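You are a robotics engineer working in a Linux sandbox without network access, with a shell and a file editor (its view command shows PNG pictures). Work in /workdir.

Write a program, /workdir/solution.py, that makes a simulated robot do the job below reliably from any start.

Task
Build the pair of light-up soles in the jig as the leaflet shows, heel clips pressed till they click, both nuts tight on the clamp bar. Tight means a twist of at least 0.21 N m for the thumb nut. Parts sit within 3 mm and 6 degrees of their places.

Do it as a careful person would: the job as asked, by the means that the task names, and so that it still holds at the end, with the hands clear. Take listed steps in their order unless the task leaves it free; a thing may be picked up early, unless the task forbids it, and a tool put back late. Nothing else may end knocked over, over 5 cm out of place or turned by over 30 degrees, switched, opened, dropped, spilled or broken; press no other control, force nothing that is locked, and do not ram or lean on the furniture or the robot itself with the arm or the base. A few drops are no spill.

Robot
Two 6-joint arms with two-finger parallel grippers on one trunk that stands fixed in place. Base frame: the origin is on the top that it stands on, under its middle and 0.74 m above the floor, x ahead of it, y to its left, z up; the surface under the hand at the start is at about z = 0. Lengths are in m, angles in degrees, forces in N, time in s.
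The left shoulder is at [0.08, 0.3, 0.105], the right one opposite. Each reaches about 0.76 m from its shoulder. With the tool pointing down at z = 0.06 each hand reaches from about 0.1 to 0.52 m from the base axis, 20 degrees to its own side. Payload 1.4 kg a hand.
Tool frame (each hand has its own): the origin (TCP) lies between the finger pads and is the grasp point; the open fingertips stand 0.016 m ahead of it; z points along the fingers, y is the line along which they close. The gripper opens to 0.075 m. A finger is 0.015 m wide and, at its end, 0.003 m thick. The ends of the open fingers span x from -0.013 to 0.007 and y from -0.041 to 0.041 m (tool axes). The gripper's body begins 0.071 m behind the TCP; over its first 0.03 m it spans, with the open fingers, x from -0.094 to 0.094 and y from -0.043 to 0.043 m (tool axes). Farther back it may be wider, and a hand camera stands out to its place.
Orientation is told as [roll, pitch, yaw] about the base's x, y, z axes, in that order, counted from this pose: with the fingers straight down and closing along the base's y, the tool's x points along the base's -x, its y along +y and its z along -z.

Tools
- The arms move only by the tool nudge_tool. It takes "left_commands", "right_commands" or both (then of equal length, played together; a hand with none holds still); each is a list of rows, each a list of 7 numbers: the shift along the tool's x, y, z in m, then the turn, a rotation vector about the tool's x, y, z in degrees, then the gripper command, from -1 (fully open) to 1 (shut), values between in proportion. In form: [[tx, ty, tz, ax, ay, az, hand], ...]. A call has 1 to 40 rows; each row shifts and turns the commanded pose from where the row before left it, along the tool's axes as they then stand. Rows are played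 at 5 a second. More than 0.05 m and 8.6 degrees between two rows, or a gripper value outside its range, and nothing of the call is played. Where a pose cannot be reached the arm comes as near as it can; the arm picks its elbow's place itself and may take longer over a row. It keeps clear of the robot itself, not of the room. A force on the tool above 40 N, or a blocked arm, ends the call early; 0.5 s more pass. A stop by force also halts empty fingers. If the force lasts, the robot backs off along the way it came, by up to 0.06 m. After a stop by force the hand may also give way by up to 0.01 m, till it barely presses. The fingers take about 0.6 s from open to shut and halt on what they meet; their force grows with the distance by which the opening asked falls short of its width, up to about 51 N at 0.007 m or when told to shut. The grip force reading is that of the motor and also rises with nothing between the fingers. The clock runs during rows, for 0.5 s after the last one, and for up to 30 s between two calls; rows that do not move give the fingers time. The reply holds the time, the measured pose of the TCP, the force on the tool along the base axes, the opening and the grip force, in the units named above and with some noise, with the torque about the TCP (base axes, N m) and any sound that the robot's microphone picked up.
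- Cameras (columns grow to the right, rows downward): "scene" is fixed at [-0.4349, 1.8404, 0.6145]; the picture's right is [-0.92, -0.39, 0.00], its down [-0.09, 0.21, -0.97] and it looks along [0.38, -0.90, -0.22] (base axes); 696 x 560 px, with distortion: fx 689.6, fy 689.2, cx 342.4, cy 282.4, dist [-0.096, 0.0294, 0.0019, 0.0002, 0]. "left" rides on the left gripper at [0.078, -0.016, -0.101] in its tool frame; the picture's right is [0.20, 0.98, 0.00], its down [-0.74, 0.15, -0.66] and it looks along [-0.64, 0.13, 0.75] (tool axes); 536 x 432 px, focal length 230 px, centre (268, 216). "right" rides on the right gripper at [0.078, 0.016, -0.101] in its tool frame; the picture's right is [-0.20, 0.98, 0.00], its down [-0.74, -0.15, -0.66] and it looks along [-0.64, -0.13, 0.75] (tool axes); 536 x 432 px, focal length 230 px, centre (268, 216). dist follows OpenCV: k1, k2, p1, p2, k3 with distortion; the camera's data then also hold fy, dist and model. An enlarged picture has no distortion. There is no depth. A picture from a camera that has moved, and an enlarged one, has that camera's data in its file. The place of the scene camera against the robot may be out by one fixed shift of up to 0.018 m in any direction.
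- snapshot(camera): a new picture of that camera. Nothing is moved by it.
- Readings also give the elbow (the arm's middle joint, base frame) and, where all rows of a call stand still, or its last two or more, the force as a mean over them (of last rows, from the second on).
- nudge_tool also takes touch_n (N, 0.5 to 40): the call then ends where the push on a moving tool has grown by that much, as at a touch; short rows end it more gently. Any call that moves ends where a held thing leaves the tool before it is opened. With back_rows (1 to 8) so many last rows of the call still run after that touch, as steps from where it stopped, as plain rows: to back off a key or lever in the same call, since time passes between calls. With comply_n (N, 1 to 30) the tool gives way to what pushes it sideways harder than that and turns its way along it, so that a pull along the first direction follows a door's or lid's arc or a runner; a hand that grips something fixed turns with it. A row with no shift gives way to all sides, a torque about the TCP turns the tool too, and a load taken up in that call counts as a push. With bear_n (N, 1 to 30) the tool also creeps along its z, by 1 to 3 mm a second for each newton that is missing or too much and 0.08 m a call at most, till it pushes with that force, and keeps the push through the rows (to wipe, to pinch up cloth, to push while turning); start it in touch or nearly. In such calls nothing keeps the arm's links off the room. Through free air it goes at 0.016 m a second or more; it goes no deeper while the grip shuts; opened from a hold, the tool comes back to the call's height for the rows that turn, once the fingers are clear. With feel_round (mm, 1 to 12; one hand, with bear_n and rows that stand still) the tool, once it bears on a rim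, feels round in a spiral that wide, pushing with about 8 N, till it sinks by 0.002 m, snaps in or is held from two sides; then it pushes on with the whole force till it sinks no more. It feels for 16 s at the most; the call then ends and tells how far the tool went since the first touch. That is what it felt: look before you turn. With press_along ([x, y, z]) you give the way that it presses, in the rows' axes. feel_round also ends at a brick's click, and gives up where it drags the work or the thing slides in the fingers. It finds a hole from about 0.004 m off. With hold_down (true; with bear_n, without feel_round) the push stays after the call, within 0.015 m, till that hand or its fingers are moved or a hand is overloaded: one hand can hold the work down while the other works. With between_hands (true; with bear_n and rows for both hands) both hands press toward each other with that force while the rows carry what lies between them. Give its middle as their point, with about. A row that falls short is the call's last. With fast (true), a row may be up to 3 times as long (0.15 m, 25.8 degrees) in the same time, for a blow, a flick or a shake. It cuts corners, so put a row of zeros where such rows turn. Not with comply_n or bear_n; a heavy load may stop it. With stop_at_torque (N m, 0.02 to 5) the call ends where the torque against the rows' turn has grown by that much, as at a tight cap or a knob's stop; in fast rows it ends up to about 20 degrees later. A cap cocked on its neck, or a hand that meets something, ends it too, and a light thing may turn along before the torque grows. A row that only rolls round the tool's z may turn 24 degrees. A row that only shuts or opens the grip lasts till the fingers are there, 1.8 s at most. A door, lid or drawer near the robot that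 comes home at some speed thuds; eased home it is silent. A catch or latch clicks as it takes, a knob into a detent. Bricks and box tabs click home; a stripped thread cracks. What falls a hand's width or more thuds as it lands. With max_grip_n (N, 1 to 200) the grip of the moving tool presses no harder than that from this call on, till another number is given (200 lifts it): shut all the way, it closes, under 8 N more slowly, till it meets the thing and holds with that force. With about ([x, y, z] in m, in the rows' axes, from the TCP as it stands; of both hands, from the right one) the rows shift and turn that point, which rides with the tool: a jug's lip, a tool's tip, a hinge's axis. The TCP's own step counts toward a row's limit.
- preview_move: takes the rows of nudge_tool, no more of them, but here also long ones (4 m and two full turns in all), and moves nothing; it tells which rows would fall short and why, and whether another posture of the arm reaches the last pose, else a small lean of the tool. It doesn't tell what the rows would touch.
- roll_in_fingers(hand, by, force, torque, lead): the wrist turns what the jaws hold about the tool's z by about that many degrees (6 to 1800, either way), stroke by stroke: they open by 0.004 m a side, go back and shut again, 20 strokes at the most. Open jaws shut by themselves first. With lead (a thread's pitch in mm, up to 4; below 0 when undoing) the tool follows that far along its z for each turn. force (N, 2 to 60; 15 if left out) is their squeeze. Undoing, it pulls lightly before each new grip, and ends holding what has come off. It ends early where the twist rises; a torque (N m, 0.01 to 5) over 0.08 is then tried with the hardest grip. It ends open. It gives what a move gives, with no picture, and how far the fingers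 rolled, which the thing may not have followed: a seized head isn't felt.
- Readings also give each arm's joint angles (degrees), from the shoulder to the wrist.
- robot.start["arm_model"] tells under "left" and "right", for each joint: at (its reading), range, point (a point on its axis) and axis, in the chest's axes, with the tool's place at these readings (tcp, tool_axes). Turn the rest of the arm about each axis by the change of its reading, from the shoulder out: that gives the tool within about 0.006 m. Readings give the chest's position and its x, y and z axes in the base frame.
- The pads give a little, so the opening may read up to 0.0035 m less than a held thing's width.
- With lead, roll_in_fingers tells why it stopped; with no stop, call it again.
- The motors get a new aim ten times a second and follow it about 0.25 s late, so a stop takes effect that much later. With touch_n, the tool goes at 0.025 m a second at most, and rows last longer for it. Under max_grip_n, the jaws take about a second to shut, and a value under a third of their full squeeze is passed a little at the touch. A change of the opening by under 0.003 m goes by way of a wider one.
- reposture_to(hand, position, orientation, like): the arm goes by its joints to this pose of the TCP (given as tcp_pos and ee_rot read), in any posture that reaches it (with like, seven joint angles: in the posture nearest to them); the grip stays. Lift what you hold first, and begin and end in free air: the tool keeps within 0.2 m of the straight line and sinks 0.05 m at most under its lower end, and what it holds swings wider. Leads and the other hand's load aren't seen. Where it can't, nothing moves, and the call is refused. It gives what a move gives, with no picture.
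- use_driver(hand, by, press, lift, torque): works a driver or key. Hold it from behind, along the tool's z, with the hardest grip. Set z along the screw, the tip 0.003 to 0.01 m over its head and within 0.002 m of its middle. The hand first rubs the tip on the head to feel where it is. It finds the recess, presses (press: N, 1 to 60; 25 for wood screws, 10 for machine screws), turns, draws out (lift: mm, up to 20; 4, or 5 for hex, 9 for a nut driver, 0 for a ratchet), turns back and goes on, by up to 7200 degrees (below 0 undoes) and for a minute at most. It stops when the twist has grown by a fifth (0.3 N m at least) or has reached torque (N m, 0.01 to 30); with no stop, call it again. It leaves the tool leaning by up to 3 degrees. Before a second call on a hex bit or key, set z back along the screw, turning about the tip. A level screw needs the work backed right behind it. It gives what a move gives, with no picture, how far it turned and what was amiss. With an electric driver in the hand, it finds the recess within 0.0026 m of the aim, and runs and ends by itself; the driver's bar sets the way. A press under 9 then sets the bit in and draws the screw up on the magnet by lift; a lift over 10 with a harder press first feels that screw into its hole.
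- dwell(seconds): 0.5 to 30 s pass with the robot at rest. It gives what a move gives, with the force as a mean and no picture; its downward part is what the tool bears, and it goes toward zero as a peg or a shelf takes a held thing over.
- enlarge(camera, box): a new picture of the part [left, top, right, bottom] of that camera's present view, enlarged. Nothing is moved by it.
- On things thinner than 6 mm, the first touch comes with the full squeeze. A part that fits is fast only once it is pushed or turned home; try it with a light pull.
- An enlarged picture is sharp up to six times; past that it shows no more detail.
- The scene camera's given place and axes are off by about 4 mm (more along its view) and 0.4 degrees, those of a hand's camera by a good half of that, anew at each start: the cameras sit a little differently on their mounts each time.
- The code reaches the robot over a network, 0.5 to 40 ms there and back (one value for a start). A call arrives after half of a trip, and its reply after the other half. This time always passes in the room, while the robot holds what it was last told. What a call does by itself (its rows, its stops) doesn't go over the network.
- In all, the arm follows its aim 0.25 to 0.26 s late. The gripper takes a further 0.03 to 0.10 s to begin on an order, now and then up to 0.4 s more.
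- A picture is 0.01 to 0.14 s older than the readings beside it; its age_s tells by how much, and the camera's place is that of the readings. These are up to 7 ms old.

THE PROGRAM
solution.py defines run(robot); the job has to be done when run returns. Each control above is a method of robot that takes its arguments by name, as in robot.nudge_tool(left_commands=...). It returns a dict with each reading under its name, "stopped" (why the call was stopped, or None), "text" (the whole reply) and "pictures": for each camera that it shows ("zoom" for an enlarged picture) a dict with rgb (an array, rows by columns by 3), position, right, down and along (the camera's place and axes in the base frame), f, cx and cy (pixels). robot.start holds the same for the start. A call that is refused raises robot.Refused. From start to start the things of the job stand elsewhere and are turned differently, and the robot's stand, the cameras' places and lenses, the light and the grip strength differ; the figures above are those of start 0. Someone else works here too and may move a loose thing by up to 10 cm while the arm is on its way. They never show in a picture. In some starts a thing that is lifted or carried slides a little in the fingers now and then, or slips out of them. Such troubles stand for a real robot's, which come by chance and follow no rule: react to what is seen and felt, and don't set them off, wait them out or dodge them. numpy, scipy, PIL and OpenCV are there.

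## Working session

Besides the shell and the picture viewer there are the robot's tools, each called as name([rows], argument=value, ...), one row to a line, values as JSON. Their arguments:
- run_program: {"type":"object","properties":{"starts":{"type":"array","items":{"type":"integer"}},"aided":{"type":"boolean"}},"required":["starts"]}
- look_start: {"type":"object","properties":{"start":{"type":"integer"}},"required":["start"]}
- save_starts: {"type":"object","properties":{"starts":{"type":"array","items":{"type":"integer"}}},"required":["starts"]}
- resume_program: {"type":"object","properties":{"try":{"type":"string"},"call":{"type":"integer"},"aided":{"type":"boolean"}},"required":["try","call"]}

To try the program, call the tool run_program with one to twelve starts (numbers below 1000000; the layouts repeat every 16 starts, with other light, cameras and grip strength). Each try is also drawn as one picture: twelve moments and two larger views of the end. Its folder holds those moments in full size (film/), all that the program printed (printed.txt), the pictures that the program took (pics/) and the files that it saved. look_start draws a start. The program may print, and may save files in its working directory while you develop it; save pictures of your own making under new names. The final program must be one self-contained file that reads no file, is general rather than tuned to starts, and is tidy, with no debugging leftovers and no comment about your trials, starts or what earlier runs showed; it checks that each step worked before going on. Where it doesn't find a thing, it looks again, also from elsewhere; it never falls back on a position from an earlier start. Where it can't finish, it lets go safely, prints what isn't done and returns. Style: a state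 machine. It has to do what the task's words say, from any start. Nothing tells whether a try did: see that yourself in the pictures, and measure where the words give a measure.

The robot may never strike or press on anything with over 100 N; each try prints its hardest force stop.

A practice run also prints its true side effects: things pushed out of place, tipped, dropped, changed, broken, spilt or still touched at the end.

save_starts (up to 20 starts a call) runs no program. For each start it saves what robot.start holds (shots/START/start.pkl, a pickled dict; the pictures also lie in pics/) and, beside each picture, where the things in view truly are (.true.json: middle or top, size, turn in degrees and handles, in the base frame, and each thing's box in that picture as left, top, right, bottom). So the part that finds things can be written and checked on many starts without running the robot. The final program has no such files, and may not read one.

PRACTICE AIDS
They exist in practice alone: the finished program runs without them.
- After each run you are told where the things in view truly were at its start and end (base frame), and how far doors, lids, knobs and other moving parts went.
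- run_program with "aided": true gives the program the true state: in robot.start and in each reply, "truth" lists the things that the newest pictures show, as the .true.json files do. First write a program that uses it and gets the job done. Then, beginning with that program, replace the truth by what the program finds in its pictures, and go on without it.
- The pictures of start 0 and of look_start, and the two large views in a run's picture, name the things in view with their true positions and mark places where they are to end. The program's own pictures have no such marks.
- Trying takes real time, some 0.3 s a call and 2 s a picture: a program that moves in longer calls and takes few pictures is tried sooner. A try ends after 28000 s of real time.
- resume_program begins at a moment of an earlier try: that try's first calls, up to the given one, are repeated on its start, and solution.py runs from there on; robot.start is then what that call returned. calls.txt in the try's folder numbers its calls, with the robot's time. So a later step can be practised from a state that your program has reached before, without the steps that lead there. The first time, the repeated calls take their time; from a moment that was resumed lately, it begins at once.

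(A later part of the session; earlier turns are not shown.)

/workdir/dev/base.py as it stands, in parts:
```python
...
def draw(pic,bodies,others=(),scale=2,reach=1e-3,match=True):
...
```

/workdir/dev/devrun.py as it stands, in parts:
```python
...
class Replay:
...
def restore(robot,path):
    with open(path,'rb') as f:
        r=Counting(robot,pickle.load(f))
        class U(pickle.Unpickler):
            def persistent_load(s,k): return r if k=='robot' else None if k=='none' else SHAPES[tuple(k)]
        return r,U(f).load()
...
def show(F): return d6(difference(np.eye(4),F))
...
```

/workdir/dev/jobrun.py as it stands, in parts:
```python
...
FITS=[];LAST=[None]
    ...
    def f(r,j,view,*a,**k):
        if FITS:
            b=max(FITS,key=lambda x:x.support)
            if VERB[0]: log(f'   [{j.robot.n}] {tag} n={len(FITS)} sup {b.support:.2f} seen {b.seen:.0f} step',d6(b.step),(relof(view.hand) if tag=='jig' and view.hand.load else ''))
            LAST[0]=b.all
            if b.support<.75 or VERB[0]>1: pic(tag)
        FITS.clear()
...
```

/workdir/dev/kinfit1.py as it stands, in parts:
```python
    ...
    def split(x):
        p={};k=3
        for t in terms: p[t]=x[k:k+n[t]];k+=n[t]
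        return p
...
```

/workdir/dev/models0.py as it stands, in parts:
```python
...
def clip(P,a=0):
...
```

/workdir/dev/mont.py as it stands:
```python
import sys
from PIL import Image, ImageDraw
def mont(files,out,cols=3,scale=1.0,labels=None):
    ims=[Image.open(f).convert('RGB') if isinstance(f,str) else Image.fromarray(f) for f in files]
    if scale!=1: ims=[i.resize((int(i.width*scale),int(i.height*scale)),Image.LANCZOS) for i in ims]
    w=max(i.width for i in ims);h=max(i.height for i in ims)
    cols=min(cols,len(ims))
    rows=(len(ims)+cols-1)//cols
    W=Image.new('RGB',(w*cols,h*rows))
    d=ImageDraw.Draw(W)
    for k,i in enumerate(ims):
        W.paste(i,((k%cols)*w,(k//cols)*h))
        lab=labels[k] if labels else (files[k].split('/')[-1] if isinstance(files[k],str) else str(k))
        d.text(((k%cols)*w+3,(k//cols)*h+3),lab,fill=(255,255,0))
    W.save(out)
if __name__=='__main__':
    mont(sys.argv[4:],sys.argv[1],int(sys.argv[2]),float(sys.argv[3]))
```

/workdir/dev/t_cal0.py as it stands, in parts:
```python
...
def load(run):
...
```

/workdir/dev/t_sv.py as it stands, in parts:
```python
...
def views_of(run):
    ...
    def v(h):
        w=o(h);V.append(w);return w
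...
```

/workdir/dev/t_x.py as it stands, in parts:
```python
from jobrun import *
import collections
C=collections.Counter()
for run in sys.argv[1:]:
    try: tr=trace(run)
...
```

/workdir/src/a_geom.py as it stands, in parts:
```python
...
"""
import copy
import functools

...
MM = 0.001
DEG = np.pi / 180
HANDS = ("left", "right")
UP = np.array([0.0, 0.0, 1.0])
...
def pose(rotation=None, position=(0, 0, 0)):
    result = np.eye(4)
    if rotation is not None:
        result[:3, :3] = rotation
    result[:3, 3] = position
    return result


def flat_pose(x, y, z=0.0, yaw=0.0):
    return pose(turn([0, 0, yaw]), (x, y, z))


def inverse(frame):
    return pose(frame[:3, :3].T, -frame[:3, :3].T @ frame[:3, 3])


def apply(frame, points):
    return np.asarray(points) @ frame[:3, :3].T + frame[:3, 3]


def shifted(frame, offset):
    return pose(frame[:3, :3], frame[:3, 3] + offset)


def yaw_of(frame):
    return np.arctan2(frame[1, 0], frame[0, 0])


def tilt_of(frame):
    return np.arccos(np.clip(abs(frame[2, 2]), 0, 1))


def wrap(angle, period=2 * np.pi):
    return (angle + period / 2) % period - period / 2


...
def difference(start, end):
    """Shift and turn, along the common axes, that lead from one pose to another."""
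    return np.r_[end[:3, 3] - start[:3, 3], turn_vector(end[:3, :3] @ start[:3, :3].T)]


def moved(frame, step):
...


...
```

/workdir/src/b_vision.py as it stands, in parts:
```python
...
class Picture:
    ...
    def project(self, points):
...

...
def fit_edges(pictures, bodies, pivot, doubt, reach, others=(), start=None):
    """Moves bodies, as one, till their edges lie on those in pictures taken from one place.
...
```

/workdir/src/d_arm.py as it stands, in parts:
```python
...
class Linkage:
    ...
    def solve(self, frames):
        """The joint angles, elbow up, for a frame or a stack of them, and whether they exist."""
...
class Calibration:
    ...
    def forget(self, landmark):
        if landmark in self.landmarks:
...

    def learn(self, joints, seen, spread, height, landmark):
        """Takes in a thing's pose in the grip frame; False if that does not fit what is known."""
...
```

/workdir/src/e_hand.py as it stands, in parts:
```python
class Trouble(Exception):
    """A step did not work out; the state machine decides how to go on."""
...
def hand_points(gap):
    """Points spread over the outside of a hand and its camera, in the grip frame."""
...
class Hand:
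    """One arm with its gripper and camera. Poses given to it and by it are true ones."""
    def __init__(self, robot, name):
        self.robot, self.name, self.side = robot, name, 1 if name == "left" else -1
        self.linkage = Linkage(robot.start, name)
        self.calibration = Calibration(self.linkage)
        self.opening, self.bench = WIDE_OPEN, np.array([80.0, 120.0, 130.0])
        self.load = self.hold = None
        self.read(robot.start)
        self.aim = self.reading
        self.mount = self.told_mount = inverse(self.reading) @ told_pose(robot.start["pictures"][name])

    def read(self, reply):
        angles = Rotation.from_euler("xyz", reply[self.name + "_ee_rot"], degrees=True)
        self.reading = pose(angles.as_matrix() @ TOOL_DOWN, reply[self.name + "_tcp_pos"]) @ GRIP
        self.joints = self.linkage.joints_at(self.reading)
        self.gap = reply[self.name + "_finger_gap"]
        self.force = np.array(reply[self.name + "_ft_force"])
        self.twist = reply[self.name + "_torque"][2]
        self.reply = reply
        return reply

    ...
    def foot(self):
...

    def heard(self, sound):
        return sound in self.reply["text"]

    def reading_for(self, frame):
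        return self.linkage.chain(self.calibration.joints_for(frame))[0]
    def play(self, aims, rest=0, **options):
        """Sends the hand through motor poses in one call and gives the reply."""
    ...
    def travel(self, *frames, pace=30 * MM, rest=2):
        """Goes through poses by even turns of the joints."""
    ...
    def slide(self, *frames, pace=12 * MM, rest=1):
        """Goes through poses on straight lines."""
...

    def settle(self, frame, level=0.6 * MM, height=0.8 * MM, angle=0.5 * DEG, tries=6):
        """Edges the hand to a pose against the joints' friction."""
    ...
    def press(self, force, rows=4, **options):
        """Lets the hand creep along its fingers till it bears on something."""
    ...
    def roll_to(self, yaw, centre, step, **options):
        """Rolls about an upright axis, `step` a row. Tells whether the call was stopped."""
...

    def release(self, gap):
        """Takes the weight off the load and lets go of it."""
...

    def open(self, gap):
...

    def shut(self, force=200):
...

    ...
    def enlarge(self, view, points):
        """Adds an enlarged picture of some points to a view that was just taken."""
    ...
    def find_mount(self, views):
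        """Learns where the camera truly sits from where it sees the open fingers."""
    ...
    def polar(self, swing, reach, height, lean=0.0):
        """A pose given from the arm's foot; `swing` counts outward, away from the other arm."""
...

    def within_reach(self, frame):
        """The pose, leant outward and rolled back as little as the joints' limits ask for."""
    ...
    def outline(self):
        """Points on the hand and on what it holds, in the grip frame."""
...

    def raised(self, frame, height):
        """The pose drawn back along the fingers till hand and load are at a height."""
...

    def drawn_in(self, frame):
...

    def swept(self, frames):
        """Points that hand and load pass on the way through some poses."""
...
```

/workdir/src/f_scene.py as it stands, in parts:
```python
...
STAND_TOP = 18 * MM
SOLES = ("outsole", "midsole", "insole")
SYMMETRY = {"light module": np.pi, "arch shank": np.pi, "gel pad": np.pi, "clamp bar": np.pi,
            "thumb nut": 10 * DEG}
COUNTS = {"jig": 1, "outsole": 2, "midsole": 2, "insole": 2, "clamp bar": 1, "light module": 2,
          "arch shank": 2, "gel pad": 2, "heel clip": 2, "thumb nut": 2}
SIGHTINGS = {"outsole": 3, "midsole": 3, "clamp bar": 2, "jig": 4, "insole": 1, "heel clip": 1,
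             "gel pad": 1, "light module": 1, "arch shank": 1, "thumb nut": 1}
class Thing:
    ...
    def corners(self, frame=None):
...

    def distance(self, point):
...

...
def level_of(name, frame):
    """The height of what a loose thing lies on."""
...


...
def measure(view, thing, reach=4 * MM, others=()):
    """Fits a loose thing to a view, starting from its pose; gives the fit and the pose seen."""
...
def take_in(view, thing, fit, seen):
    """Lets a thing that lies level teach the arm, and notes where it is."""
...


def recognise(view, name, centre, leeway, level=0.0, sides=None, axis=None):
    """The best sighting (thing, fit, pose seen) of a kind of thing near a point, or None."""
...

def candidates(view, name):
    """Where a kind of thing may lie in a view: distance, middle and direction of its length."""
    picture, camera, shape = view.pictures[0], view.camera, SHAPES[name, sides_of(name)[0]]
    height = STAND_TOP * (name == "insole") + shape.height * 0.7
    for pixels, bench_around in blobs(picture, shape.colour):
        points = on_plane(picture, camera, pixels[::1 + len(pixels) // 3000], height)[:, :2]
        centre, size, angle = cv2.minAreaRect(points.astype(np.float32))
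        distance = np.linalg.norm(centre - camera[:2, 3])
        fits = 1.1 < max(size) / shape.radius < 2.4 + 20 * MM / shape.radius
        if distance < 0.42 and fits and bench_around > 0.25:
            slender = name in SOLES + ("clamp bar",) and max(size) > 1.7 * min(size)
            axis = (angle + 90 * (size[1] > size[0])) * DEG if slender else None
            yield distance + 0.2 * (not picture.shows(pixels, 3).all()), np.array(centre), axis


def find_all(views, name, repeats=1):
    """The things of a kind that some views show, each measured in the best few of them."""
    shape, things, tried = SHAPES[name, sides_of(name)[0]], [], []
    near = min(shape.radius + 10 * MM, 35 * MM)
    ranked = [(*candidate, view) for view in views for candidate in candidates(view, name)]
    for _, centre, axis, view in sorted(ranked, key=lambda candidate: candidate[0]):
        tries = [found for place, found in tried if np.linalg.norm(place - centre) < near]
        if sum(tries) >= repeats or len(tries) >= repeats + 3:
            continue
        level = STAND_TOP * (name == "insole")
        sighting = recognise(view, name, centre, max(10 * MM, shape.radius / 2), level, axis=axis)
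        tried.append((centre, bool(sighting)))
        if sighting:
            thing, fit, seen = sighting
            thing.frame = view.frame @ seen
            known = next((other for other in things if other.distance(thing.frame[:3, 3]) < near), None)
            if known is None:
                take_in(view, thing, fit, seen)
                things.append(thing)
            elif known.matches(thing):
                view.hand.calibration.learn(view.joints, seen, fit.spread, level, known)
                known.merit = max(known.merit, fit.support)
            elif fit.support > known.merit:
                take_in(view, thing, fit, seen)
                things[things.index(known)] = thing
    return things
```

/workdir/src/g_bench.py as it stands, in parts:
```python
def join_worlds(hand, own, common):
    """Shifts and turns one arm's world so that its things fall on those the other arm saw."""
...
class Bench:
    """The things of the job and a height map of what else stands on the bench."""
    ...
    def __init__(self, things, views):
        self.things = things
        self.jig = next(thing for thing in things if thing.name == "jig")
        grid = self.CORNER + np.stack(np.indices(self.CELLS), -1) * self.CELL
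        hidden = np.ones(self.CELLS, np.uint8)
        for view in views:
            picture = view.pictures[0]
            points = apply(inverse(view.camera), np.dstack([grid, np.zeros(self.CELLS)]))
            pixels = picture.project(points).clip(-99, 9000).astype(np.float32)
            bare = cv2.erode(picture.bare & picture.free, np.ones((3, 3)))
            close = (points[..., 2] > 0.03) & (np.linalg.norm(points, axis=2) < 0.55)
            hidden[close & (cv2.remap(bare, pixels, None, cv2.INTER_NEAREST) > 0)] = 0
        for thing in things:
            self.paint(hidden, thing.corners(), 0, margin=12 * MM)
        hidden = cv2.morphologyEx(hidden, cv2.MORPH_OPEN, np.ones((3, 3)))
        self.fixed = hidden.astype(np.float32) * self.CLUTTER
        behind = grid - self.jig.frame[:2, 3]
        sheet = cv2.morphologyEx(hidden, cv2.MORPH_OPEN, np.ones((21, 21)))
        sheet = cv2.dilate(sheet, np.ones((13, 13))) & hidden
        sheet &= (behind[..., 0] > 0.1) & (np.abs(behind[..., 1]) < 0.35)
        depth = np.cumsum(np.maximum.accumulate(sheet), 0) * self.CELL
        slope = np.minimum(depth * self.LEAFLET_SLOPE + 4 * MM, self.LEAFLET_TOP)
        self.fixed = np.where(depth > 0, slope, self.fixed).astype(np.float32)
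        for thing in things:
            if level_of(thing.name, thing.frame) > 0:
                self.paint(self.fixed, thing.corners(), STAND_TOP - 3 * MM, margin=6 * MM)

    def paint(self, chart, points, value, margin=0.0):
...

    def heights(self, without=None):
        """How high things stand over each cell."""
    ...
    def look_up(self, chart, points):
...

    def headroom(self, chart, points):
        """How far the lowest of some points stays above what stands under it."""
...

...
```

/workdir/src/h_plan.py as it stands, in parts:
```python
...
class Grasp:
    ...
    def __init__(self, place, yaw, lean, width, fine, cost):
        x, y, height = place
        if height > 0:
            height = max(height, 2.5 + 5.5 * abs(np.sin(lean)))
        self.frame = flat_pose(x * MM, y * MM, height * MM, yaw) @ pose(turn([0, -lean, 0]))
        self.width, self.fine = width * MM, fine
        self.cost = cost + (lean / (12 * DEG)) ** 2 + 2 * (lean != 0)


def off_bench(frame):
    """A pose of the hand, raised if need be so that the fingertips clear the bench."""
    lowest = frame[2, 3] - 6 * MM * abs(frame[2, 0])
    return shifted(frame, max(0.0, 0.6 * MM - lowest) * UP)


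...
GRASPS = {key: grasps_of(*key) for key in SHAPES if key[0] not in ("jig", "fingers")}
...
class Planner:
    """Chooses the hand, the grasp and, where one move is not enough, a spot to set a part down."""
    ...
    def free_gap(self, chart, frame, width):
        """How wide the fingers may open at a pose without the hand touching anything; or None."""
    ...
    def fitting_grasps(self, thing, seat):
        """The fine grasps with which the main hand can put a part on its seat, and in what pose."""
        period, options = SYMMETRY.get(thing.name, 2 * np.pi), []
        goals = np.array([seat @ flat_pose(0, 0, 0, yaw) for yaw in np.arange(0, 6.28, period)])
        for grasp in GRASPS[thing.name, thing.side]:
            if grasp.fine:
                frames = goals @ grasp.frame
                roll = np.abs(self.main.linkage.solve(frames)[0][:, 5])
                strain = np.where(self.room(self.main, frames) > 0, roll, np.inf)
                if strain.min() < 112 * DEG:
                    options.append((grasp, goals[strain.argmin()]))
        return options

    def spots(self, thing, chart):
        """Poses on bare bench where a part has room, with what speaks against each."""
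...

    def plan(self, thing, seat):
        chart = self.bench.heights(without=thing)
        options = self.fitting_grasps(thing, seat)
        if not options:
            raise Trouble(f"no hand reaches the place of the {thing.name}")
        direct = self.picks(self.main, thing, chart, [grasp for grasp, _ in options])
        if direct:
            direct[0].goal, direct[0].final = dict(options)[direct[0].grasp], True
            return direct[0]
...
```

```bash
cd /workdir; mkdir -p bak; cp -r src bak/src1; python - <<'E'
def sub(p,a,b):
    s=open(p).read();assert s.count(a)==1,(p,a,s.count(a));open(p,'w').write(s.replace(a,b))
sub('src/a_geom.py','import copy\n','import collections\nimport copy\n')
# hand: sounds
sub('src/e_hand.py','''        self.load = self.hold = None
        self.read(robot.start)''','''        self.load = self.hold = None
        self.sounds = ""
        self.read(robot.start)''')
sub('src/e_hand.py','''        self.reply = reply
        return reply''','''        self.sounds += reply.get("heard") or ""
        return reply''')
sub('src/e_hand.py','''    def heard(self, sound):
        return sound in self.reply["text"]

''','')
# planner
s=open('src/h_plan.py').read()
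a=s.index('                roll = np.abs(self.main.linkage');b=s.index('        return options')
s=s[:a]+'''                roll = np.abs(self.main.linkage.solve(frames)[0][:, 5])
                room = self.room(self.main, frames)
                strain = roll + 12 * np.maximum(0, 7 * DEG - room)
                strain[(room <= 0) | (roll > 112 * DEG)] = np.inf
                if strain.min() < np.inf:
                    options.append((grasp, goals[strain.argmin()]))
'''+s[b:]
a=s.index('    def plan(self')
s=s[:a]+'''    def set_down(self, moves, options):
        """The best of some moves, bound for a spot from which the main hand can take the part on."""
        chart = self.bench.heights(without=moves[0].thing)
        spots, costs = self.spots(moves[0].thing, chart)
        onward = [grasp for grasp, _ in options][::1 + len(options) // 5]
        handy = np.array([self.room(self.main, spots @ grasp.frame) > 5 * DEG for grasp in onward])
        middle = np.array([self.bench.jig.frame[0, 3], 0.25 * self.main.foot[1]])
        distances = np.linalg.norm(spots[:, :2, 3] - middle, axis=1)
        costs = costs + np.where(handy.any(0), 6 * distances, 100 + 66 * distances)

        def is_free(spot, grasp):
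            return self.free_gap(chart, spot @ grasp.frame, grasp.width) is not None

        choices = []
        for move in moves:
            reached = np.flatnonzero(self.room(move.hand, spots @ move.grasp.frame) > 4 * DEG)
            for i in reached[np.argsort(costs[reached])][:600:3]:
                next_grasps = [grasp for grasp, able in zip(onward, handy[:, i]) if able]
                if is_free(spots[i], move.grasp) and (
                        not next_grasps or any(is_free(spots[i], grasp) for grasp in next_grasps)):
                    move.goal, move.final = spots[i], False
                    choices.append((move.cost + costs[i], move))
                    break
        if not choices:
            raise Trouble(f"there is no room to set the {moves[0].thing.name} down")
        return min(choices, key=lambda choice: choice[0])[1]

    def plan(self, thing, place):
        """The next move that brings a loose part to its place, or nearer to it."""
        chart = self.bench.heights(without=thing)
        options = self.fitting_grasps(thing, place)
        direct = self.picks(self.main, thing, chart, [grasp for grasp, _ in options])
        if direct:
            direct[0].goal, direct[0].final = dict(options)[direct[0].grasp], True
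            return direct[0]
        moves = []
        for hand in self.hands:
            picks = self.picks(hand, thing, chart, GRASPS[thing.name, thing.side])
            moves += picks[:6] + picks[6:40:4]
        if not moves:
            raise Trouble(f"no hand can take the {thing.name} from where it lies")
        return self.set_down(moves, options)
'''
s=s.replace('''                    options.append((grasp, goals[strain.argmin()]))
        return options''','''                    options.append((grasp, goals[strain.argmin()]))
        if not options:
            raise Trouble(f"no hand reaches the place of the {thing.name}")
        return options''')
open('src/h_plan.py','w').write(s)
# bench
sub('src/g_bench.py','''        for thing in things:
            if level_of(thing.name, thing.frame) > 0:
                self.paint(self.fixed, thing.corners(), STAND_TOP - 3 * MM, margin=6 * MM)
''','''        for thing in things:
            self.note_stand(thing)

    def note_stand(self, thing):
        if thing.lies_level and level_of(thing.name, thing.frame) > 0:
            self.paint(self.fixed, thing.corners(), STAND_TOP - 3 * MM, margin=6 * MM)

    def add(self, thing):
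        """Takes in a part that was found later on, and may have been charted as clutter."""
        cleared = self.fixed.copy()
        self.paint(cleared, thing.corners(), 0, margin=25 * MM)
        self.fixed = np.where(self.fixed == np.float32(self.CLUTTER), cleared, self.fixed)
        self.things.append(thing)
        self.note_stand(thing)
''')
s=open('src/f_scene.py').read()
s=s.replace('''def candidates(view, name):''','''def candidates(view, name, level, bench_around):''').replace('''    height = STAND_TOP * (name == "insole") + shape.height * 0.7
    for pixels, bench_around in blobs''','''    height = level + shape.height * 0.7
    for pixels, around in blobs''').replace('fits and bench_around > 0.25','fits and around >= bench_around')
s=s.replace('''def find_all(views, name, repeats=1):''','''def find_all(views, name, repeats, level, bench_around=0.25):''').replace('''ranked = [(*candidate, view) for view in views for candidate in candidates(view, name)]''','''ranked = [(*candidate, view) for view in views
              for candidate in candidates(view, name, level, bench_around)]''').replace('''        level = STAND_TOP * (name == "insole")
        sighting = recognise''','''        sighting = recognise''')
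open('src/f_scene.py','w').write(s)
E
cat > src/i_job.py <<'E'


# ------------------------------------------------------------------------------------- the job

ORDER = ("outsole", "midsole", "light module", "gel pad", "arch shank", "heel clip", "insole",
         "clamp bar", "thumb nut")
STEPS = [(name, side) for name in ORDER for side in ((0,) if name == "clamp bar" else (1, -1))]
ENTRY = {"outsole": 12, "midsole": 8, "light module": 12, "gel pad": 12, "arch shank": 12,
         "heel clip": 8, "insole": 4, "clamp bar": STUD_TOP - POST_TOP, "thumb nut": 15}
NUT_GAP = 43 * MM
TIGHT = 0.42
MOST_TRIES = 16
SURVEY = ((0.15, 0.11, range(75, -61, -45)), (0.23, 0.14, range(-60, 71, 26)),
          (0.33, 0.12, range(80, -61, -20)), (0.44, 0.15, range(-60, 81, 20)))
SECOND_SURVEY = ((0.18, 0.12, range(88, -61, -29)), (0.28, 0.11, range(-50, 91, 20)),
                 (0.39, 0.11, range(90, -51, -20)), (0.49, 0.12, range(-50, 71, 20)))


def stations_of(rings):
    return [(swing * DEG, reach, height) for reach, height, swings in rings for swing in swings]


class Job:
    """The state machine. Each state is a method that returns the name of the next one."""

    def __init__(self, robot):
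        self.robot, self.hands = robot, [Hand(robot, name) for name in HANDS]
        self.bench = self.main = self.planner = self.move = self.busy = self.lost = None
        self.built, self.tries, self.state = {}, collections.Counter(), "survey"

    def advance(self):
        """Runs the present state and gives the next one."""
        try:
            return getattr(self, self.state)()
        except (Trouble, self.robot.Refused) as trouble:
            print(f"{self.state}: {trouble}")
            self.tries[self.step] += 1
            if self.state in ("give_up", "finish"):
                return None
            return "recover" if self.tries[self.step] < MOST_TRIES else "give_up"

    @property
    def step(self):
        return next((step for step in STEPS if step not in self.built), None)

    def seat_of(self, name, side):
        """What a part rests on, and the part's pose on it."""
        jig = self.bench.jig
        if name == "outsole":
            return jig, flat_pose(0, side * SLOT * MM, (PLATE_TOP + 0.3) * MM)
        if name == "clamp bar":
            return jig, flat_pose(STUD[0] * MM, 0, POST_TOP * MM, np.pi / 2)
        if name == "thumb nut":
            return jig, flat_pose(STUD[0] * MM, side * STUD[1] * MM, BAR_TOP * MM)
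        if name == "midsole":
            return self.built["outsole", side], flat_pose(0, 0, 3.2 * MM)
        if name in POCKETS:
            place = (POCKETS[name][0], -0.5 * side, MIDSOLE_TOP - 12)
        else:
            place = (0, 0, MIDSOLE_TOP) if name == "insole" else (-67, 0, MIDSOLE_TOP - 7.3)
        return self.built["midsole", side], pose(None, np.array(place) * MM)

    # ------------------------------------------------------------------------------- moving about

    def park(self, hand):
        goal = hand.within_reach(hand.polar(60 * DEG, 0.2, 0.15))
        self.go(hand, goal) if self.bench else hand.travel(goal)

    def use(self, hand):
        """Gets the other hand out of the way."""
        if self.busy not in (None, hand):
            self.park(self.busy)
        self.busy = hand

    def go(self, hand, goal):
        """Takes the lowest way to a pose that keeps hand and load clear of everything."""
        chart, routes = self.bench.heights(without=hand.load), []
        for height in np.array([45, 65, 85, 110]) * MM:
            start, end = hand.raised(hand.frame, height), hand.raised(goal, height)
            for route in ([start, end], [start, hand.drawn_in(start), hand.drawn_in(end), end]):
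                routes.append((self.bench.headroom(chart, hand.swept(route)), route))
            if max(room for room, _ in routes) > 15 * MM:
                break
        route = max(routes, key=lambda entry: min(entry[0], 15 * MM))[1]
        hand.travel(*route, goal)

    def back_off(self, hand, distance):
        hand.slide(hand.within_reach(hand.frame @ flat_pose(0, 0, distance)), pace=8 * MM)

    # ------------------------------------------------------------------------------------ looking

    def look(self, hand, points):
        view = hand.view()
        hand.enlarge(view, points)
        return view

    def sweep(self, hand, stations):
        """Takes a picture from each of some places over the bench."""
        views = []
        for station in stations:
            goal = hand.within_reach(hand.polar(*station))
            if not self.bench:
                hand.travel(goal, pace=40 * MM)
            elif self.bench.headroom(self.bench.heights(), apply(goal, hand.outline())) > 10 * MM:
                self.go(hand, goal)
            views.append(hand.view())
        return views

    def lookouts(self):
        """Hands, with places to look from: around a lost part first, then over the whole bench."""
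        hands = self.hands
        if self.lost:
            hands = sorted(hands, key=lambda hand: self.lost.distance(hand.foot))
            x, y, _ = self.lost.frame[:3, 3] - hands[0].foot
            swing, reach = hands[0].side * np.arctan2(y, x), np.hypot(x, y)
            for ahead, asides in ((0.0, [0]), (-0.08, [-0.07, 0.07]), (0.05, [0.08, -0.08])):
                yield hands[0], [(swing + aside / reach, np.clip(reach + ahead, 0.15, 0.49), 0.11)
                                 for aside in asides]
        for hand in hands:
            yield hand, stations_of(SECOND_SURVEY)

    def gauge_load(self, view):
        """Measures how the part sits in the fingers."""
        hand, fits = view.hand, []
        to_camera = inverse(hand.mount)
        body = [(hand.load.shape, to_camera @ hand.hold)]
        for slid in (0, 4, -4, 8, -8):
            fits.append(fit_edges(view.pictures, body, to_camera,
                                  [5 * MM, 1 * MM, 2 * MM, 1 * DEG, 4 * DEG, 2 * DEG], 3 * MM,
                                  start=[slid * MM, 0, 0, 0, 0, 0]))
            if fits[-1].support > 0.85:
                break
        fit = max(fits, key=lambda fit: fit.support)
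        if fit.support < 0.5:
            raise Trouble(f"the {hand.load.name} does not sit right in the fingers")
        hand.hold = hand.mount @ fit.frame @ hand.hold

    def gauge(self, view, thing, doubt, reach):
        """Fits the jig or a part in it, minding what hides it; gives the fit and the pose seen."""
        hand, to_camera = view.hand, inverse(view.camera)
        start = to_camera @ thing.frame
        others = [(other.shape, to_camera @ other.frame) for other in self.bench.things
                  if other not in (thing, hand.load) and other.distance(thing.frame[:3, 3]) < 0.2]
        if hand.load:
            others.append((hand.load.shape, inverse(hand.mount) @ hand.hold))
        fit = fit_edges(view.pictures, [(thing.shape, start)], start,
                        np.array(doubt) * ([MM] * 3 + [DEG] * 3), reach, others)
        return fit, view.camera @ fit.frame

    def restack(self):
        for thing in self.built.values():
            thing.frame = thing.base.frame @ thing.seat

    def gauge_jig(self, view):
        """Measures where the jig stands as seen from here."""
        jig = self.bench.jig
        fit, frame = self.gauge(view, jig, [3, 3, 1.5, 0.4, 0.4, 0.6], 5 * MM)
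        if fit.support < 0.6:
            raise Trouble("the jig does not look as it should")
        seen = inverse(view.frame) @ frame
        view.hand.calibration.learn(view.joints, seen, fit.spread, 0.0, jig)
        jig.frame = view.frame @ seen
        self.restack()

    def gauge_part(self, view, thing):
        """Measures where a built-in part lies within its play."""
        fit, frame = self.gauge(view, thing, [1.5, 1.5, 0.4, 0.2, 0.2, 1.5], 3 * MM)
        if fit.support < 0.6:
            raise Trouble(f"the {thing.name} in the jig does not look as it should")
        seat = inverse(thing.base.frame) @ frame
        thing.seat = flat_pose(*seat[:2, 3], thing.seat[2, 3], yaw_of(seat))
        self.restack()
        thing.frame = frame

    def gauge_base(self, view):
        self.gauge_jig(view)
        if self.move.base.name == "midsole":
            self.gauge_part(view, self.move.base)

    def spot(self, view, thing):
        """Measures a loose part anew where it is expected. Tells whether it is there."""
        fit, seen = measure(view, thing, 5 * MM)
        if fit.support < 0.85:
            level = level_of(thing.name, thing.frame)
            second = recognise(view, thing.name, thing.frame[:2, 3], 15 * MM, level, (thing.side,))
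            if second and second[1].support > fit.support:
                _, fit, seen = second
        if fit.support < 0.65:
            return False
        take_in(view, thing, fit, seen)
        view.hand.calibration.forget(thing)
        return True

    # --------------------------------------------------------------------------- states: fetching

    def survey(self):
        """Each hand looks the bench over, finds the parts and learns its own errors from them."""
        for hand in self.hands:
            self.park(hand)
        views, found = {}, {}
        for hand in self.hands:
            views[hand] = self.sweep(hand, stations_of(SURVEY))
            hand.travel(hand.drawn_in(hand.frame))
            self.park(hand)
            hand.find_mount(views[hand])
            found[hand] = [thing for name, repeats in SIGHTINGS.items() for thing in
                           find_all(views[hand], name, repeats, STAND_TOP * (name == "insole"))]
            for thing in found[hand]:
                if thing.lies_level:
                    thing.frame = hand.calibration.place(thing, thing.frame[2, 3])
            for landmark in list(hand.calibration.landmarks):
                if landmark.name != "jig":
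                    hand.calibration.forget(landmark)
        jigs = [(thing.distance(hand.foot), i) for i, hand in enumerate(self.hands)
                for thing in found[hand] if thing.name == "jig"]
        if not jigs:
            raise Trouble("the jig is nowhere to be seen")
        self.main, helper = self.hands[min(jigs)[1]], self.hands[1 - min(jigs)[1]]
        join_worlds(helper, found[helper], found[self.main])
        things = []
        sightings = [(thing.merit - thing.distance(hand.foot), thing)
                     for hand in self.hands for thing in found[hand]]
        for _, thing in sorted(sightings, key=lambda sighting: -sighting[0]):
            kin = [other for other in things if other.name == thing.name]
            if len(kin) < COUNTS[thing.name] and all(
                    other.distance(thing.frame[:3, 3]) > 25 * MM for other in kin):
                things.append(thing)
        self.bench = Bench(things, sum(views.values(), []))
        self.planner = Planner(self.bench, [self.main, helper], self.main)
        return "choose"

    def choose(self):
        """Picks the part for the next step and plans its move."""
        if self.step is None:
            return "finish"
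        self.tries[self.step] += 1
        if self.tries[self.step] > MOST_TRIES:
            return "give_up"
        name, side = self.step
        base, seat = self.seat_of(name, side)
        place, self.move = base.frame @ seat, None
        loose = [thing for thing in self.bench.things
                 if thing.name == name and thing.base is None and thing.side in (0, side)]
        if self.lost or not loose:
            return "search"
        thing = min(loose, key=lambda thing: thing.distance(place[:3, 3]))
        self.move = self.planner.plan(thing, place)
        self.move.base, self.move.seat = base, inverse(base.frame) @ self.move.goal
        return "approach"

    def search(self):
        """Looks for a part that was moved, has slipped from the fingers or was overlooked."""
        name, side = self.step
        kin = [thing for thing in self.bench.things if thing.name == name and thing is not self.lost]
        for hand, stations in self.lookouts():
            self.use(hand)
            hand.opening = WIDE_OPEN
            views, found = self.sweep(hand, stations), []
            for level in (0.0, STAND_TOP, 2 * STAND_TOP):
                found += find_all(views, name, 1, level, bench_around=0.0)
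            for thing in found:
                hand.calibration.forget(thing)
            found = [thing for thing in found if thing.side in (0, side)
                     and all(other.distance(thing.frame[:3, 3]) > 20 * MM for other in kin)]
            if found:
                if self.lost:
                    self.bench.things.remove(self.lost)
                self.bench.add(max(found, key=lambda thing: thing.merit + 0.05 * thing.lies_level))
                self.lost = None
                return "choose"
        self.tries[self.step] += MOST_TRIES // 2
        raise Trouble(f"the {name} is nowhere to be seen")

    def approach(self):
        """Goes over the part and measures where it lies now."""
        hand, thing, grasp = self.move.hand, self.move.thing, self.move.grasp
        self.use(hand)
        hand.opening, expected = self.move.gap, thing.frame
        self.go(hand, hand.within_reach(thing.frame @ grasp.frame @ flat_pose(0, 0, 45 * MM)))
        if not self.spot(self.look(hand, thing.corners()), thing):
            self.lost = thing
            return "search"
        shift = difference(expected, thing.frame)
        turned = wrap(shift[5], SYMMETRY.get(thing.name, 2 * np.pi))
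        thing.frame = moved(thing.frame, [0, 0, 0, 0, 0, turned - shift[5]])
        return "grip" if np.linalg.norm(shift[:3]) < 10 * MM and abs(turned) < 10 * DEG else "choose"

    def grip(self):
        hand, thing, grasp = self.move.hand, self.move.thing, self.move.grasp
        goal = off_bench(thing.frame @ grasp.frame)
        hand.slide(goal @ Planner.BACK_OFF)
        hand.settle(goal @ Planner.BACK_OFF, 1 * MM, 2 * MM, tries=3)
        hand.slide(goal, pace=6 * MM)
        hand.settle(goal, 1 * MM, 0.8 * MM, tries=4)
        if thing.name == "insole" and not level_of(thing.name, thing.frame):
            hand.press(2)
        if hand.frame[2, 3] > goal[2, 3] + 3 * MM:
            raise Trouble(f"the fingers did not get down beside the {thing.name}")
        hand.shut()
        if not grasp.fits(hand.gap):
            raise Trouble(f"the fingers missed the {thing.name}")
        hand.load, hand.hold = thing, inverse(hand.frame) @ thing.frame
        hand.hold[1, 3] = inverse(grasp.frame)[1, 3]
        hand.slide(goal @ Planner.BACK_OFF, pace=8 * MM, rest=0)
        return "fit" if self.move.final else "ferry"

    def ferry(self):
        """Sets the part down on the bench, where it can be taken with a better grasp."""
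        hand, thing = self.move.hand, self.move.thing
        goal = self.move.goal @ self.move.grasp.frame
        self.go(hand, goal @ Planner.BACK_OFF)
        hand.slide(shifted(goal, 3 * MM * UP), pace=6 * MM)
        hand.press(3)
        thing.frame = hand.frame @ hand.hold
        thing.frame = flat_pose(*thing.frame[:2, 3], 0, yaw_of(thing.frame))
        hand.release(self.move.gap)
        hand.slide(goal @ Planner.BACK_OFF)
        return "choose"

    # ---------------------------------------------------------------------------- states: fitting

    @property
    def place(self):
        return self.move.base.frame @ self.move.seat

    def over_seat(self, height):
        """The pose of the hand that holds its load at a height over the seat."""
        return shifted(self.place, height * UP) @ inverse(self.main.hold)

    def take_aim(self):
        """Measures the load and its seat in one view."""
        hand = self.main
        view = self.look(hand, np.vstack([hand.load.corners(self.place),
                                          hand.load.corners(hand.frame @ hand.hold)]))
        self.gauge_load(view)
        self.gauge_base(view)

    def fit(self):
        """Brings the part over its seat and takes aim, once from afar and once from close by."""
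        hand, entry = self.main, ENTRY[self.move.thing.name] * MM
        self.go(hand, hand.within_reach(self.over_seat(entry + 25 * MM)))
        self.take_aim()
        hand.slide(hand.within_reach(self.over_seat(entry + 5 * MM)), pace=6 * MM, rest=2)
        self.take_aim()
        hand.sounds = ""
        return "insert"

    def insert(self):
        """Sets the part down on its seat; if it lands on the rim, looks and tries again."""
        hand, name = self.main, self.move.thing.name
        entry, drift = ENTRY[name] * MM, np.zeros(3)
        for _ in range(8):
            start = shifted(self.over_seat(entry + 2 * MM), -drift)
            hand.settle(start, 0.4 * MM, 1.2 * MM, 0.3 * DEG)
            start = hand.frame
            hand.press(4)
            miss = difference(self.over_seat(entry), hand.frame)
            if name == "thumb nut" and miss[2] > -2.5 * MM:
                hand.play([hand.aim @ flat_pose(0, 0, 0, -k * 4 * DEG) for k in (1, 2, 3)], bear_n=4)
                miss = difference(self.over_seat(entry), hand.frame)
            if miss[2] < -2.5 * MM or (name == "insole" and np.linalg.norm(miss[:2]) < 1.2 * MM):
                return {"heel clip": "snap", "thumb nut": "screw"}.get(name, "let_go")
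            drift = 0.6 * difference(start, hand.frame)[:3] * [1, 1, 0]
            self.take_aim()
            hand.play([shifted(hand.aim, 3 * MM * UP), shifted(hand.aim, 6 * MM * UP)])
        raise Trouble(f"the {name} does not go in")

    def snap(self):
        """Presses a heel clip harder and harder till it is heard to click."""
        hand = self.main
        for force in (8, 13, 18, 24):
            hand.press(force)
            if "snap" in hand.sounds or "click" in hand.sounds:
                return "let_go"
        raise Trouble("the heel clip does not click")

    def let_go(self):
        hand = self.main
        hand.press(7)
        above = self.over_seat(45 * MM)
        self.move.thing.frame = self.place
        hand.release(hand.gap + 9 * MM)
        hand.slide(hand.within_reach(above), rest=2)
        return "check"

    def take_nut(self, force):
        """Rolls back over the nut and grips it. Gives its axis and the yaw that ends the stroke."""
        hand, centre = self.main, self.place[:3, 3] + 8 * MM * UP
        yaws = hand.facing + np.arange(100, -101, -5) * DEG
        room = hand.calibration.room(np.array([flat_pose(*centre, yaw) for yaw in yaws]))
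        yaws = yaws[room > min(2 * DEG, np.median(room))]
        yaws = max(np.split(yaws, np.flatnonzero(np.diff(yaws) < -6 * DEG) + 1), key=len)
        hand.roll_to(yaws[0], centre, 18 * DEG, fast=True)
        hand.settle(flat_pose(*centre, yaws[0]), 1.5 * MM, 1.5 * MM, 1.5 * DEG, tries=2)
        hand.shut(force)
        if not self.move.grasp.fits(hand.gap):
            raise Trouble("the thumb nut is not on its stud")
        return centre, yaws[-1]

    def screw(self):
        """Runs the nut down its stud, stroke by stroke, till it meets the bar."""
        hand, turned = self.main, 0.0
        if hand.load:
            hand.load.frame = self.place
            hand.release(NUT_GAP)
        while turned < 10 * 360 * DEG:
            centre, end = self.take_nut(14)
            turned += max(wrap(yaw_of(hand.frame) - end - np.pi) + np.pi, 30 * DEG)
            stopped = hand.roll_to(end, centre, 14 * DEG, fast=True, stop_at_torque=0.12)
            hand.open(NUT_GAP)
            if stopped:
                return "tighten"
        raise Trouble("the thumb nut does not run down")

    def tighten(self):
        hand = self.main
        centre, end = self.take_nut(200)
        for _ in range(40):
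            hand.play([hand.aim @ flat_pose(0, 0, 0, -1.5 * DEG)], rest=2, max_grip_n=200)
            if hand.twist > TIGHT or "crack" in hand.sounds:
                break
        tight = hand.twist > TIGHT
        hand.open(NUT_GAP)
        if not tight:
            self.tries[self.step] += 1
            return "screw" if self.tries[self.step] < MOST_TRIES else "give_up"
        self.back_off(hand, 40 * MM)
        return "check"

    def check(self):
        """Looks whether the part has come to lie in its place."""
        hand, thing = self.main, self.move.thing
        view = self.look(hand, thing.corners())
        self.gauge_base(view)
        thing.frame = self.place
        self.gauge(view, thing, [2, 2, 4, 4, 4, 3], 3 * MM)
        fit, frame = self.gauge(view, thing, [1.5, 1.5, 0.4, 0.2, 0.2, 1.5], 3 * MM)
        miss = difference(self.place, frame)
        if fit.support < 0.5 or np.linalg.norm(miss[:2]) > 2.5 * MM:
            raise Trouble(f"the {thing.name} does not sit in its place")
        thing.base, thing.seat = self.move.base, self.move.seat
        self.built[self.step] = thing
        if thing.name in SOLES:
            self.gauge_part(view, thing)
        return "choose"

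    # --------------------------------------------------------------------------- states: setbacks

    def recover(self):
        """Backs off after a setback; a part that is still held goes to a free spot."""
        hand, move = self.busy, self.move
        if not self.bench:
            return "survey"
        if not move:
            return "choose"
        if hand.load and move.grasp.fits(hand.gap):
            self.back_off(hand, 25 * MM)
            base, seat = self.seat_of(*self.step)
            self.planner.set_down([move], self.planner.fitting_grasps(move.thing, base.frame @ seat))
            return "ferry"
        if hand.load:
            place = hand.frame @ hand.hold
            move.thing.frame, hand.load = flat_pose(*place[:2, 3], 0, yaw_of(place)), None
        self.lost, self.move = move.thing, None
        hand.open(move.gap)
        self.back_off(hand, 30 * MM)
        return "choose"

    def give_up(self):
        """Sets down what is held and says what is left undone."""
        undone = [{1: "left ", -1: "right ", 0: ""}[side] + name
                  for name, side in STEPS if (name, side) not in self.built]
        print("Not done: " + ", ".join(undone))
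        hand = self.busy
        if hand and hand.load:
            try:
                if self.recover() == "ferry":
                    self.ferry()
            except (Trouble, self.robot.Refused):
                hand.press(3)
                hand.release(hand.gap + 9 * MM)
        elif hand and hand.opening < hand.gap - 1 * MM:
            hand.open(hand.gap + 9 * MM)
        return "finish"

    def finish(self):
        if self.busy:
            self.park(self.busy)
        if self.step is None:
            print("Both soles are built and clamped.")


def run(robot):
    job = Job(robot)
    while job.state:
        job.state = job.advance()
E
python - <<'E'
def sub(p,a,b):
    s=open(p).read();assert s.count(a)==1,(p,a,s.count(a));open(p,'w').write(s.replace(a,b))
sub('/workdir/src/h_plan.py','''        self.cost = cost + (lean / (12 * DEG)) ** 2 + 2 * (lean != 0)
''','''        self.cost = cost + (lean / (12 * DEG)) ** 2 + 2 * (lean != 0)

    def fits(self, gap):
        """Whether shut fingers with this gap can be holding the part."""
        return max(self.width - 7 * MM, 0.5 * MM) < gap < self.width + 5 * MM
''')
E
cat > dev/t_plan.py <<'E'
from jobrun import *
import glob
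def simulate(job):
    out=[]
    for step in STEPS:
        s=step[0].split()[-1][:3]+':'
        for hop in range(4):
            try: job.choose()
            except Trouble as e: s+=f' FAIL({e})';return ' '.join(out+[s])
            m=job.move;lean=tilt_of(m.grasp.frame)/DEG
            s+=m.hand.name[0]+(f'{lean:.0f}' if lean>1 else '')+('' if m.final else '>')+(f'g{(m.gap-m.grasp.width)*1e3:.0f}' if m.gap-m.grasp.width<.011 else '')
            m.thing.frame=m.goal
            if m.final: m.thing.base,m.thing.seat=m.base,m.seat;job.built[step]=m.thing;break
        else: return ' '.join(out+[s,'LOOP'])
        out.append(s)
    return ' '.join(out)
if __name__=='__main__':
  for run in sys.argv[1:]:
    R=Replay.__new__(Replay);R.start=None
    r,job=restore(R,sorted(glob.glob(f'/workdir/runs/{run}/ck_*choose.pkl'),key=lambda f:int(f.split('_')[-2]))[0]);job.tries=collections.Counter();job.lost=None;t0=time.time()
    print(run[4:],job.main.name[0],simulate(job),round(time.time()-t0))
E
(python dev/t_plan.py 022_start{33,34,37,39,40} 023_start{41,42,43} > tmp/o1 & python dev/t_plan.py 023_start{44,45,46,47,48,51,54}; wait; cat tmp/o1)
```

```text
start44 r out:r out:r mid:l>r mid:r mod:l8>r mod:r16>r pad:l>r pad:r sha:l>r sha:r cli:l10>rg9 cli:rg9 ins:l>r ins:r bar:r nut:r nut:l>r 14
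start45 r out:r out:r mid:r>r mid:r mod:r mod:r pad:l>r pad:r sha:r sha:r cli:l>rg9 cli:r12>g9rg9 ins:l>r ins:r bar:r nut:l>r nut:r 8
start46 r out:r out:l>r mid:l8>r mid:r mod:l>r mod:r12>r pad:r pad:l>r sha:l>r sha:r cli:l>rg9 cli:r>rg9 ins:l>r ins:r bar:r nut:r nut:r 10
start47 r out:r out:r mid:l>r mid:r mod:r mod:l>r pad:l>r pad:r sha:l>r sha:r cli:r8>rg9 cli:l>rg9 ins:l>r ins:r bar:r nut:l>r nut:r 12
start48 r out:r out:r mid:l>r mid:r mod:l8>r mod:r10>r pad:l>r pad:r8>r sha:l>r sha:r cli:r>rg9 cli:l10>rg9 ins:l>r ins:r bar:r nut:l>r nut:r 16
start51 r out:r out:r mid:r mid:r mod:l>r mod:r pad:l16>r pad:r sha:l>r sha:r cli:l>rg9 cli:rg9 ins:l>r ins:r bar:r nut:l>r nut:r 10
start54 l out:l out:l mid:l>l mid:l mod:l36>l mod:r>l pad:l12>l pad:r>l sha: FAIL(no hand can take the arch shank from where it lies) 5
start33 l out:l out:l mid:l mid:l mod:l mod:l8>l pad:l pad:l40>l sha:l sha:l cli:l32>lg9 cli:r>lg9 ins:l ins:r>l bar:l nut:l nut:l 5
start34 l out:l out:l mid:l mid:l mod:l mod:r>l pad:l pad:r>l sha:l sha:r>l cli:l10>lg9 cli:r>lg9 ins:l ins:r>l bar:l nut:l20>l nut:l 12
start37 l out:l out:l mid:l mid:l mod:l36>l mod:r>l pad:l pad:r>l sha:l sha:l cli:l36>lg9 cli:r>lg9 ins:l ins:r>l bar:l nut:l nut:l 8
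start39 r out:r out:r mid:l>r mid:r mod:r mod:r pad:l>r pad:r sha:l>r sha:r cli:r>rg9 cli:l>rg9 ins:l>r ins:r bar:r nut:l20>r nut:r 8
start40 r out:r>r out:r mid:r mid:r mod:l>r mod:r8>r pad:r pad:r sha:l>r sha:r cli:l>rg9 cli:rg9 ins:l>r ins:r bar:r nut:r nut:l>r 10
start41 r out: FAIL(no hand can take the outsole from where it lies) 0
start42 r out:r out:r mid:l>r mid:r mod:l10>r mod:r20>r pad:l>r pad:r sha:l>r sha:r cli:l>rg9 cli:r>rg9 ins:l>r ins:r bar:r nut:l>r nut:r 12
start43 l out:l out:l mid:l mid:l mod:l mod:l40>l pad:l pad:l20>l sha:l sha: FAIL(no hand can take the arch shank from where it lies) 2
```

```bash
cd /workdir; cat > dev/t_why.py <<'E'
from t_plan import *
ims=[]
for run in sys.argv[1:]:
    R=Replay.__new__(Replay);R.start=None
    r,job=restore(R,sorted(glob.glob(f'/workdir/runs/{run}/ck_*choose.pkl'),key=lambda f:int(f.split('_')[-2]))[0]);job.tries=collections.Counter();job.lost=None
    simulate(job);name,side=job.step;P=job.planner
    for th in job.bench.things:
      if th.name==name and th.base is None and th.side in(0,side):
        chart=job.bench.heights(without=th);print(run,name,show(th.frame))
        for h in job.hands:
            G=GRASPS[name,th.side];F=th.frame@np.array([g.frame for g in G]);room=P.room(h,F)/DEG
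            print(' ',h.name,'max room',room.max().round(1),'n',(room>1).sum())
            for i in np.argsort(-room)[:3]:
                if room[i]>-10:
                    pts=apply(off_bench(F[i]),hand_points(min(G[i].width+8*MM,WIDE_OPEN)));hr=pts[:,2]-job.bench.look_up(chart,pts)
                    print('    ',show(G[i].frame),room[i].round(1),'head',mm(hr.min()),mm(pts[hr.argmin()]))
    ims.append(cv2.applyColorMap((job.bench.heights()[::-1,::-1]/.1*255).clip(0,255).astype('u1'),cv2.COLORMAP_JET)[...,::-1].copy())
mont(ims,'/workdir/tmp/a.png',1,1.3)
E
python dev/t_why.py 023_start{54,41,43}
```

```text
023_start54 arch shank [381.81 497.01   0.     0.     0.    34.5 ]
  left max room 55.8 n 278
     [  0.     0.     5.5   -4.89 -27.71 -19.6 ] 55.8 head 2.8 [372.9 511.    2.8]
     [  0.     0.     5.5    4.89 -27.71  19.6 ] 55.7 head 2.8 [366.  502.    2.8]
     [  0.     0.     5.5    2.44 -27.93   9.8 ] 55.3 head 2.8 [367.9 503.8   2.8]
  right max room -180.0 n 0
023_start54 arch shank [380.55 380.2    0.     0.     0.    -0.46]
  left max room 50.2 n 279
     [  0.     0.     5.5    8.38 -23.01  39.4 ] 50.2 head -8.3 [389.6 360.9   3.1]
     [  0.     0.     5.5   -2.09 -23.94  -9.85] 50.1 head -8.3 [372.7 366.8   3.1]
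     [  0.     0.     5.5    6.28 -23.45  29.56] 49.1 head -8.3 [384.7 362.1   3.1]
  right max room -180.0 n 0
023_start41 outsole [ 200.81 -335.74    0.      0.      0.    178.4 ]
  left max room -180.0 n 0
  right max room 31.3 n 8
     [-18.     1.06   3.     0.     0.   180.  ] 31.3 head -3.8 [ 214.1 -298.4    7.6]
     [-18.     1.06   3.27  12.56  -0.   179.56] 30.7 head -4.4 [ 213.5 -298.4    7. ]
     [-18.     1.06   3.64  18.82  -0.   179.01] 27.8 head -4.4 [ 213.2 -298.3    7. ]
023_start43 arch shank [415.72 174.2    0.     0.     0.    89.97]
  left max room 57.9 n 281
     [  0.     0.     5.5  -21.95 -21.95 -88.04] 57.9 head -8.6 [410.6 196.7   2.8]
     [   0.      0.      5.5   -31.63  -14.75 -126.87] 57.7 head -8.6 [397.4 160.3   2.8]
     [  0.     0.     5.5  -19.52 -27.88 -68.08] 57.3 head -9.0 [403.1 194.5   2.4]
  right max room 74.8 n 47
     [  0.     0.     6.59 -16.74 -45.99 -37.6 ] 74.8 head -9.1 [397.4 184.5   2.3]
     [  0.     0.     6.59 -12.56 -46.87 -28.21] 74.6 head -9.1 [398.3 179.8   2.3]
     [  0.     0.     6.59 -20.91 -44.84 -46.97] 74.0 head -27.6 [353.9 178.9  38.7]
```

View /workdir/tmp/a.png

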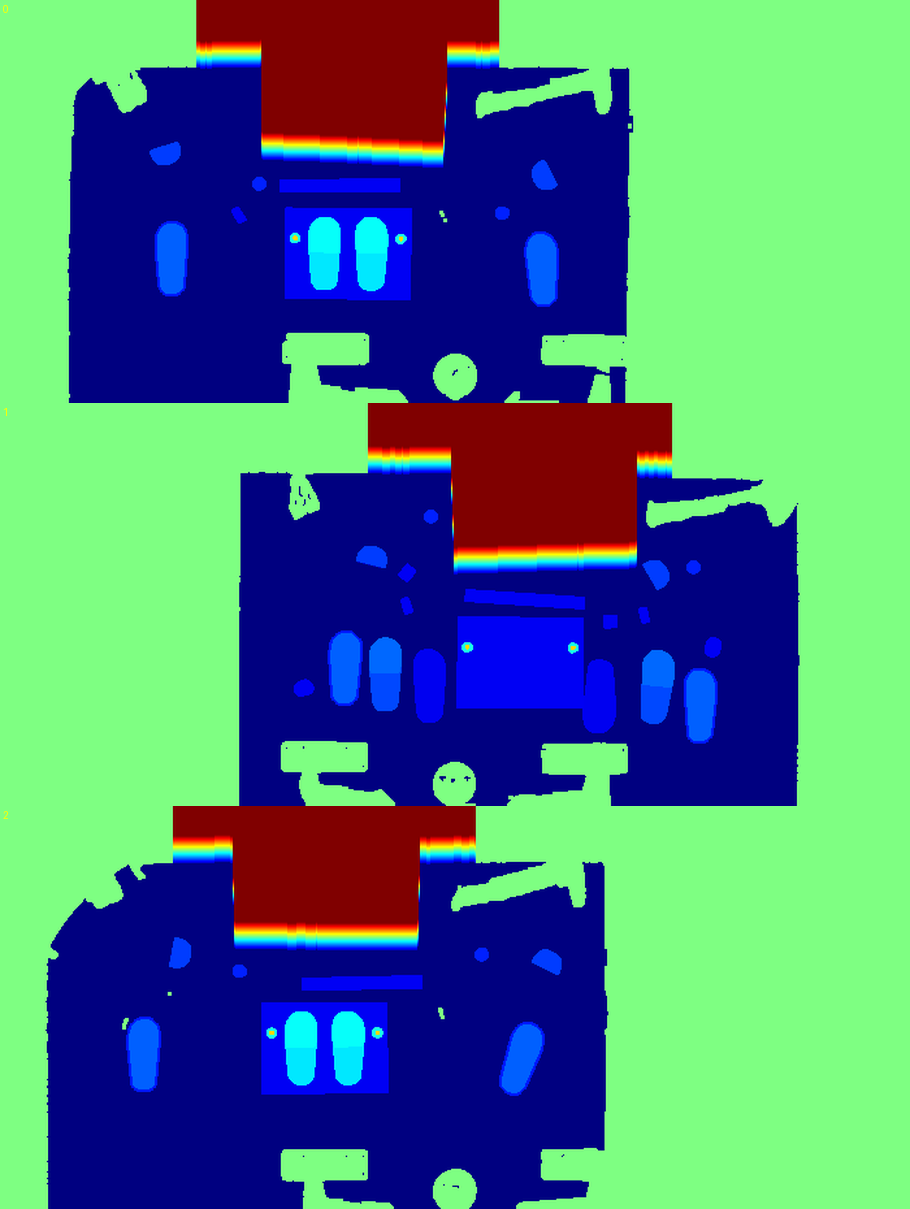

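```bash
cd /workdir; cat > dev/t_sv2.py <<'E'
from t_sv import *
name=sys.argv[1]
ims=[]
for run in sys.argv[2:]:
  R=[]
  o=base.recognise
  def rec(v,n,*a,**k):
    FITS.clear();r=o(v,n,*a,**k)
    if n==name and r:
        pics,bodies,others,b=r[1].all
        im=draw(pics[0],[(s,b.change@f) for s,f in bodies],others,scale=3)
        c=(pics[0].project(b.frame[:3,3])*3).astype(int).clip(90,[536*3-90,432*3-90]);ims.append(im[c[1]-90:c[1]+90,c[0]-90:c[0]+90])
        print(len(ims)-1,run,v.hand.name,show(v.frame@r[2]),round(r[1].support,2),round(r[1].seen))
    return r
  base.recognise=rec
  job,V=views_of(run);base.recognise=o
mont(ims,f'/workdir/tmp/m_{sys.argv[2]}.png',6,1)
E
(python dev/t_sv2.py "arch shank" 023_start54 > tmp/o1 & python dev/t_sv2.py "arch shank" 023_start43; wait; cat tmp/o1); python -c "
import sys;sys.path.insert(0,'dev')
from mont import mont
mont(['tmp/m_023_start43.png','tmp/m_023_start54.png'],'tmp/a.png',1,1)"
```

```text
0 023_start43 left [398.72  27.23  -1.49  -0.29  -0.03  20.7 ] 0.76 169
1 023_start43 left [476.64 433.31  -1.41  -0.84  -0.49 158.22] 0.9 169
2 023_start43 left [415.72 174.19  -0.04  -0.01   0.01  89.97] 0.83 53
3 023_start43 right [404.63  26.63  -1.92  -0.44  -0.19  20.62] 0.91 169
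0 023_start54 left [382.69 497.34  -1.87  -0.37  -0.13  34.75] 0.94 142
1 023_start54 left [381.12  24.8   -2.28   0.08  -0.38  25.39] 0.8 164
2 023_start54 left [380.53 380.05  -0.    -0.75  -0.05  -0.33] 0.75 101
3 023_start54 left [654.02 722.49   0.38   0.07   0.1   40.37] 0.7 96
4 023_start54 right [366.53  29.32  -1.6   -0.16   0.26  26.02] 0.86 170
```

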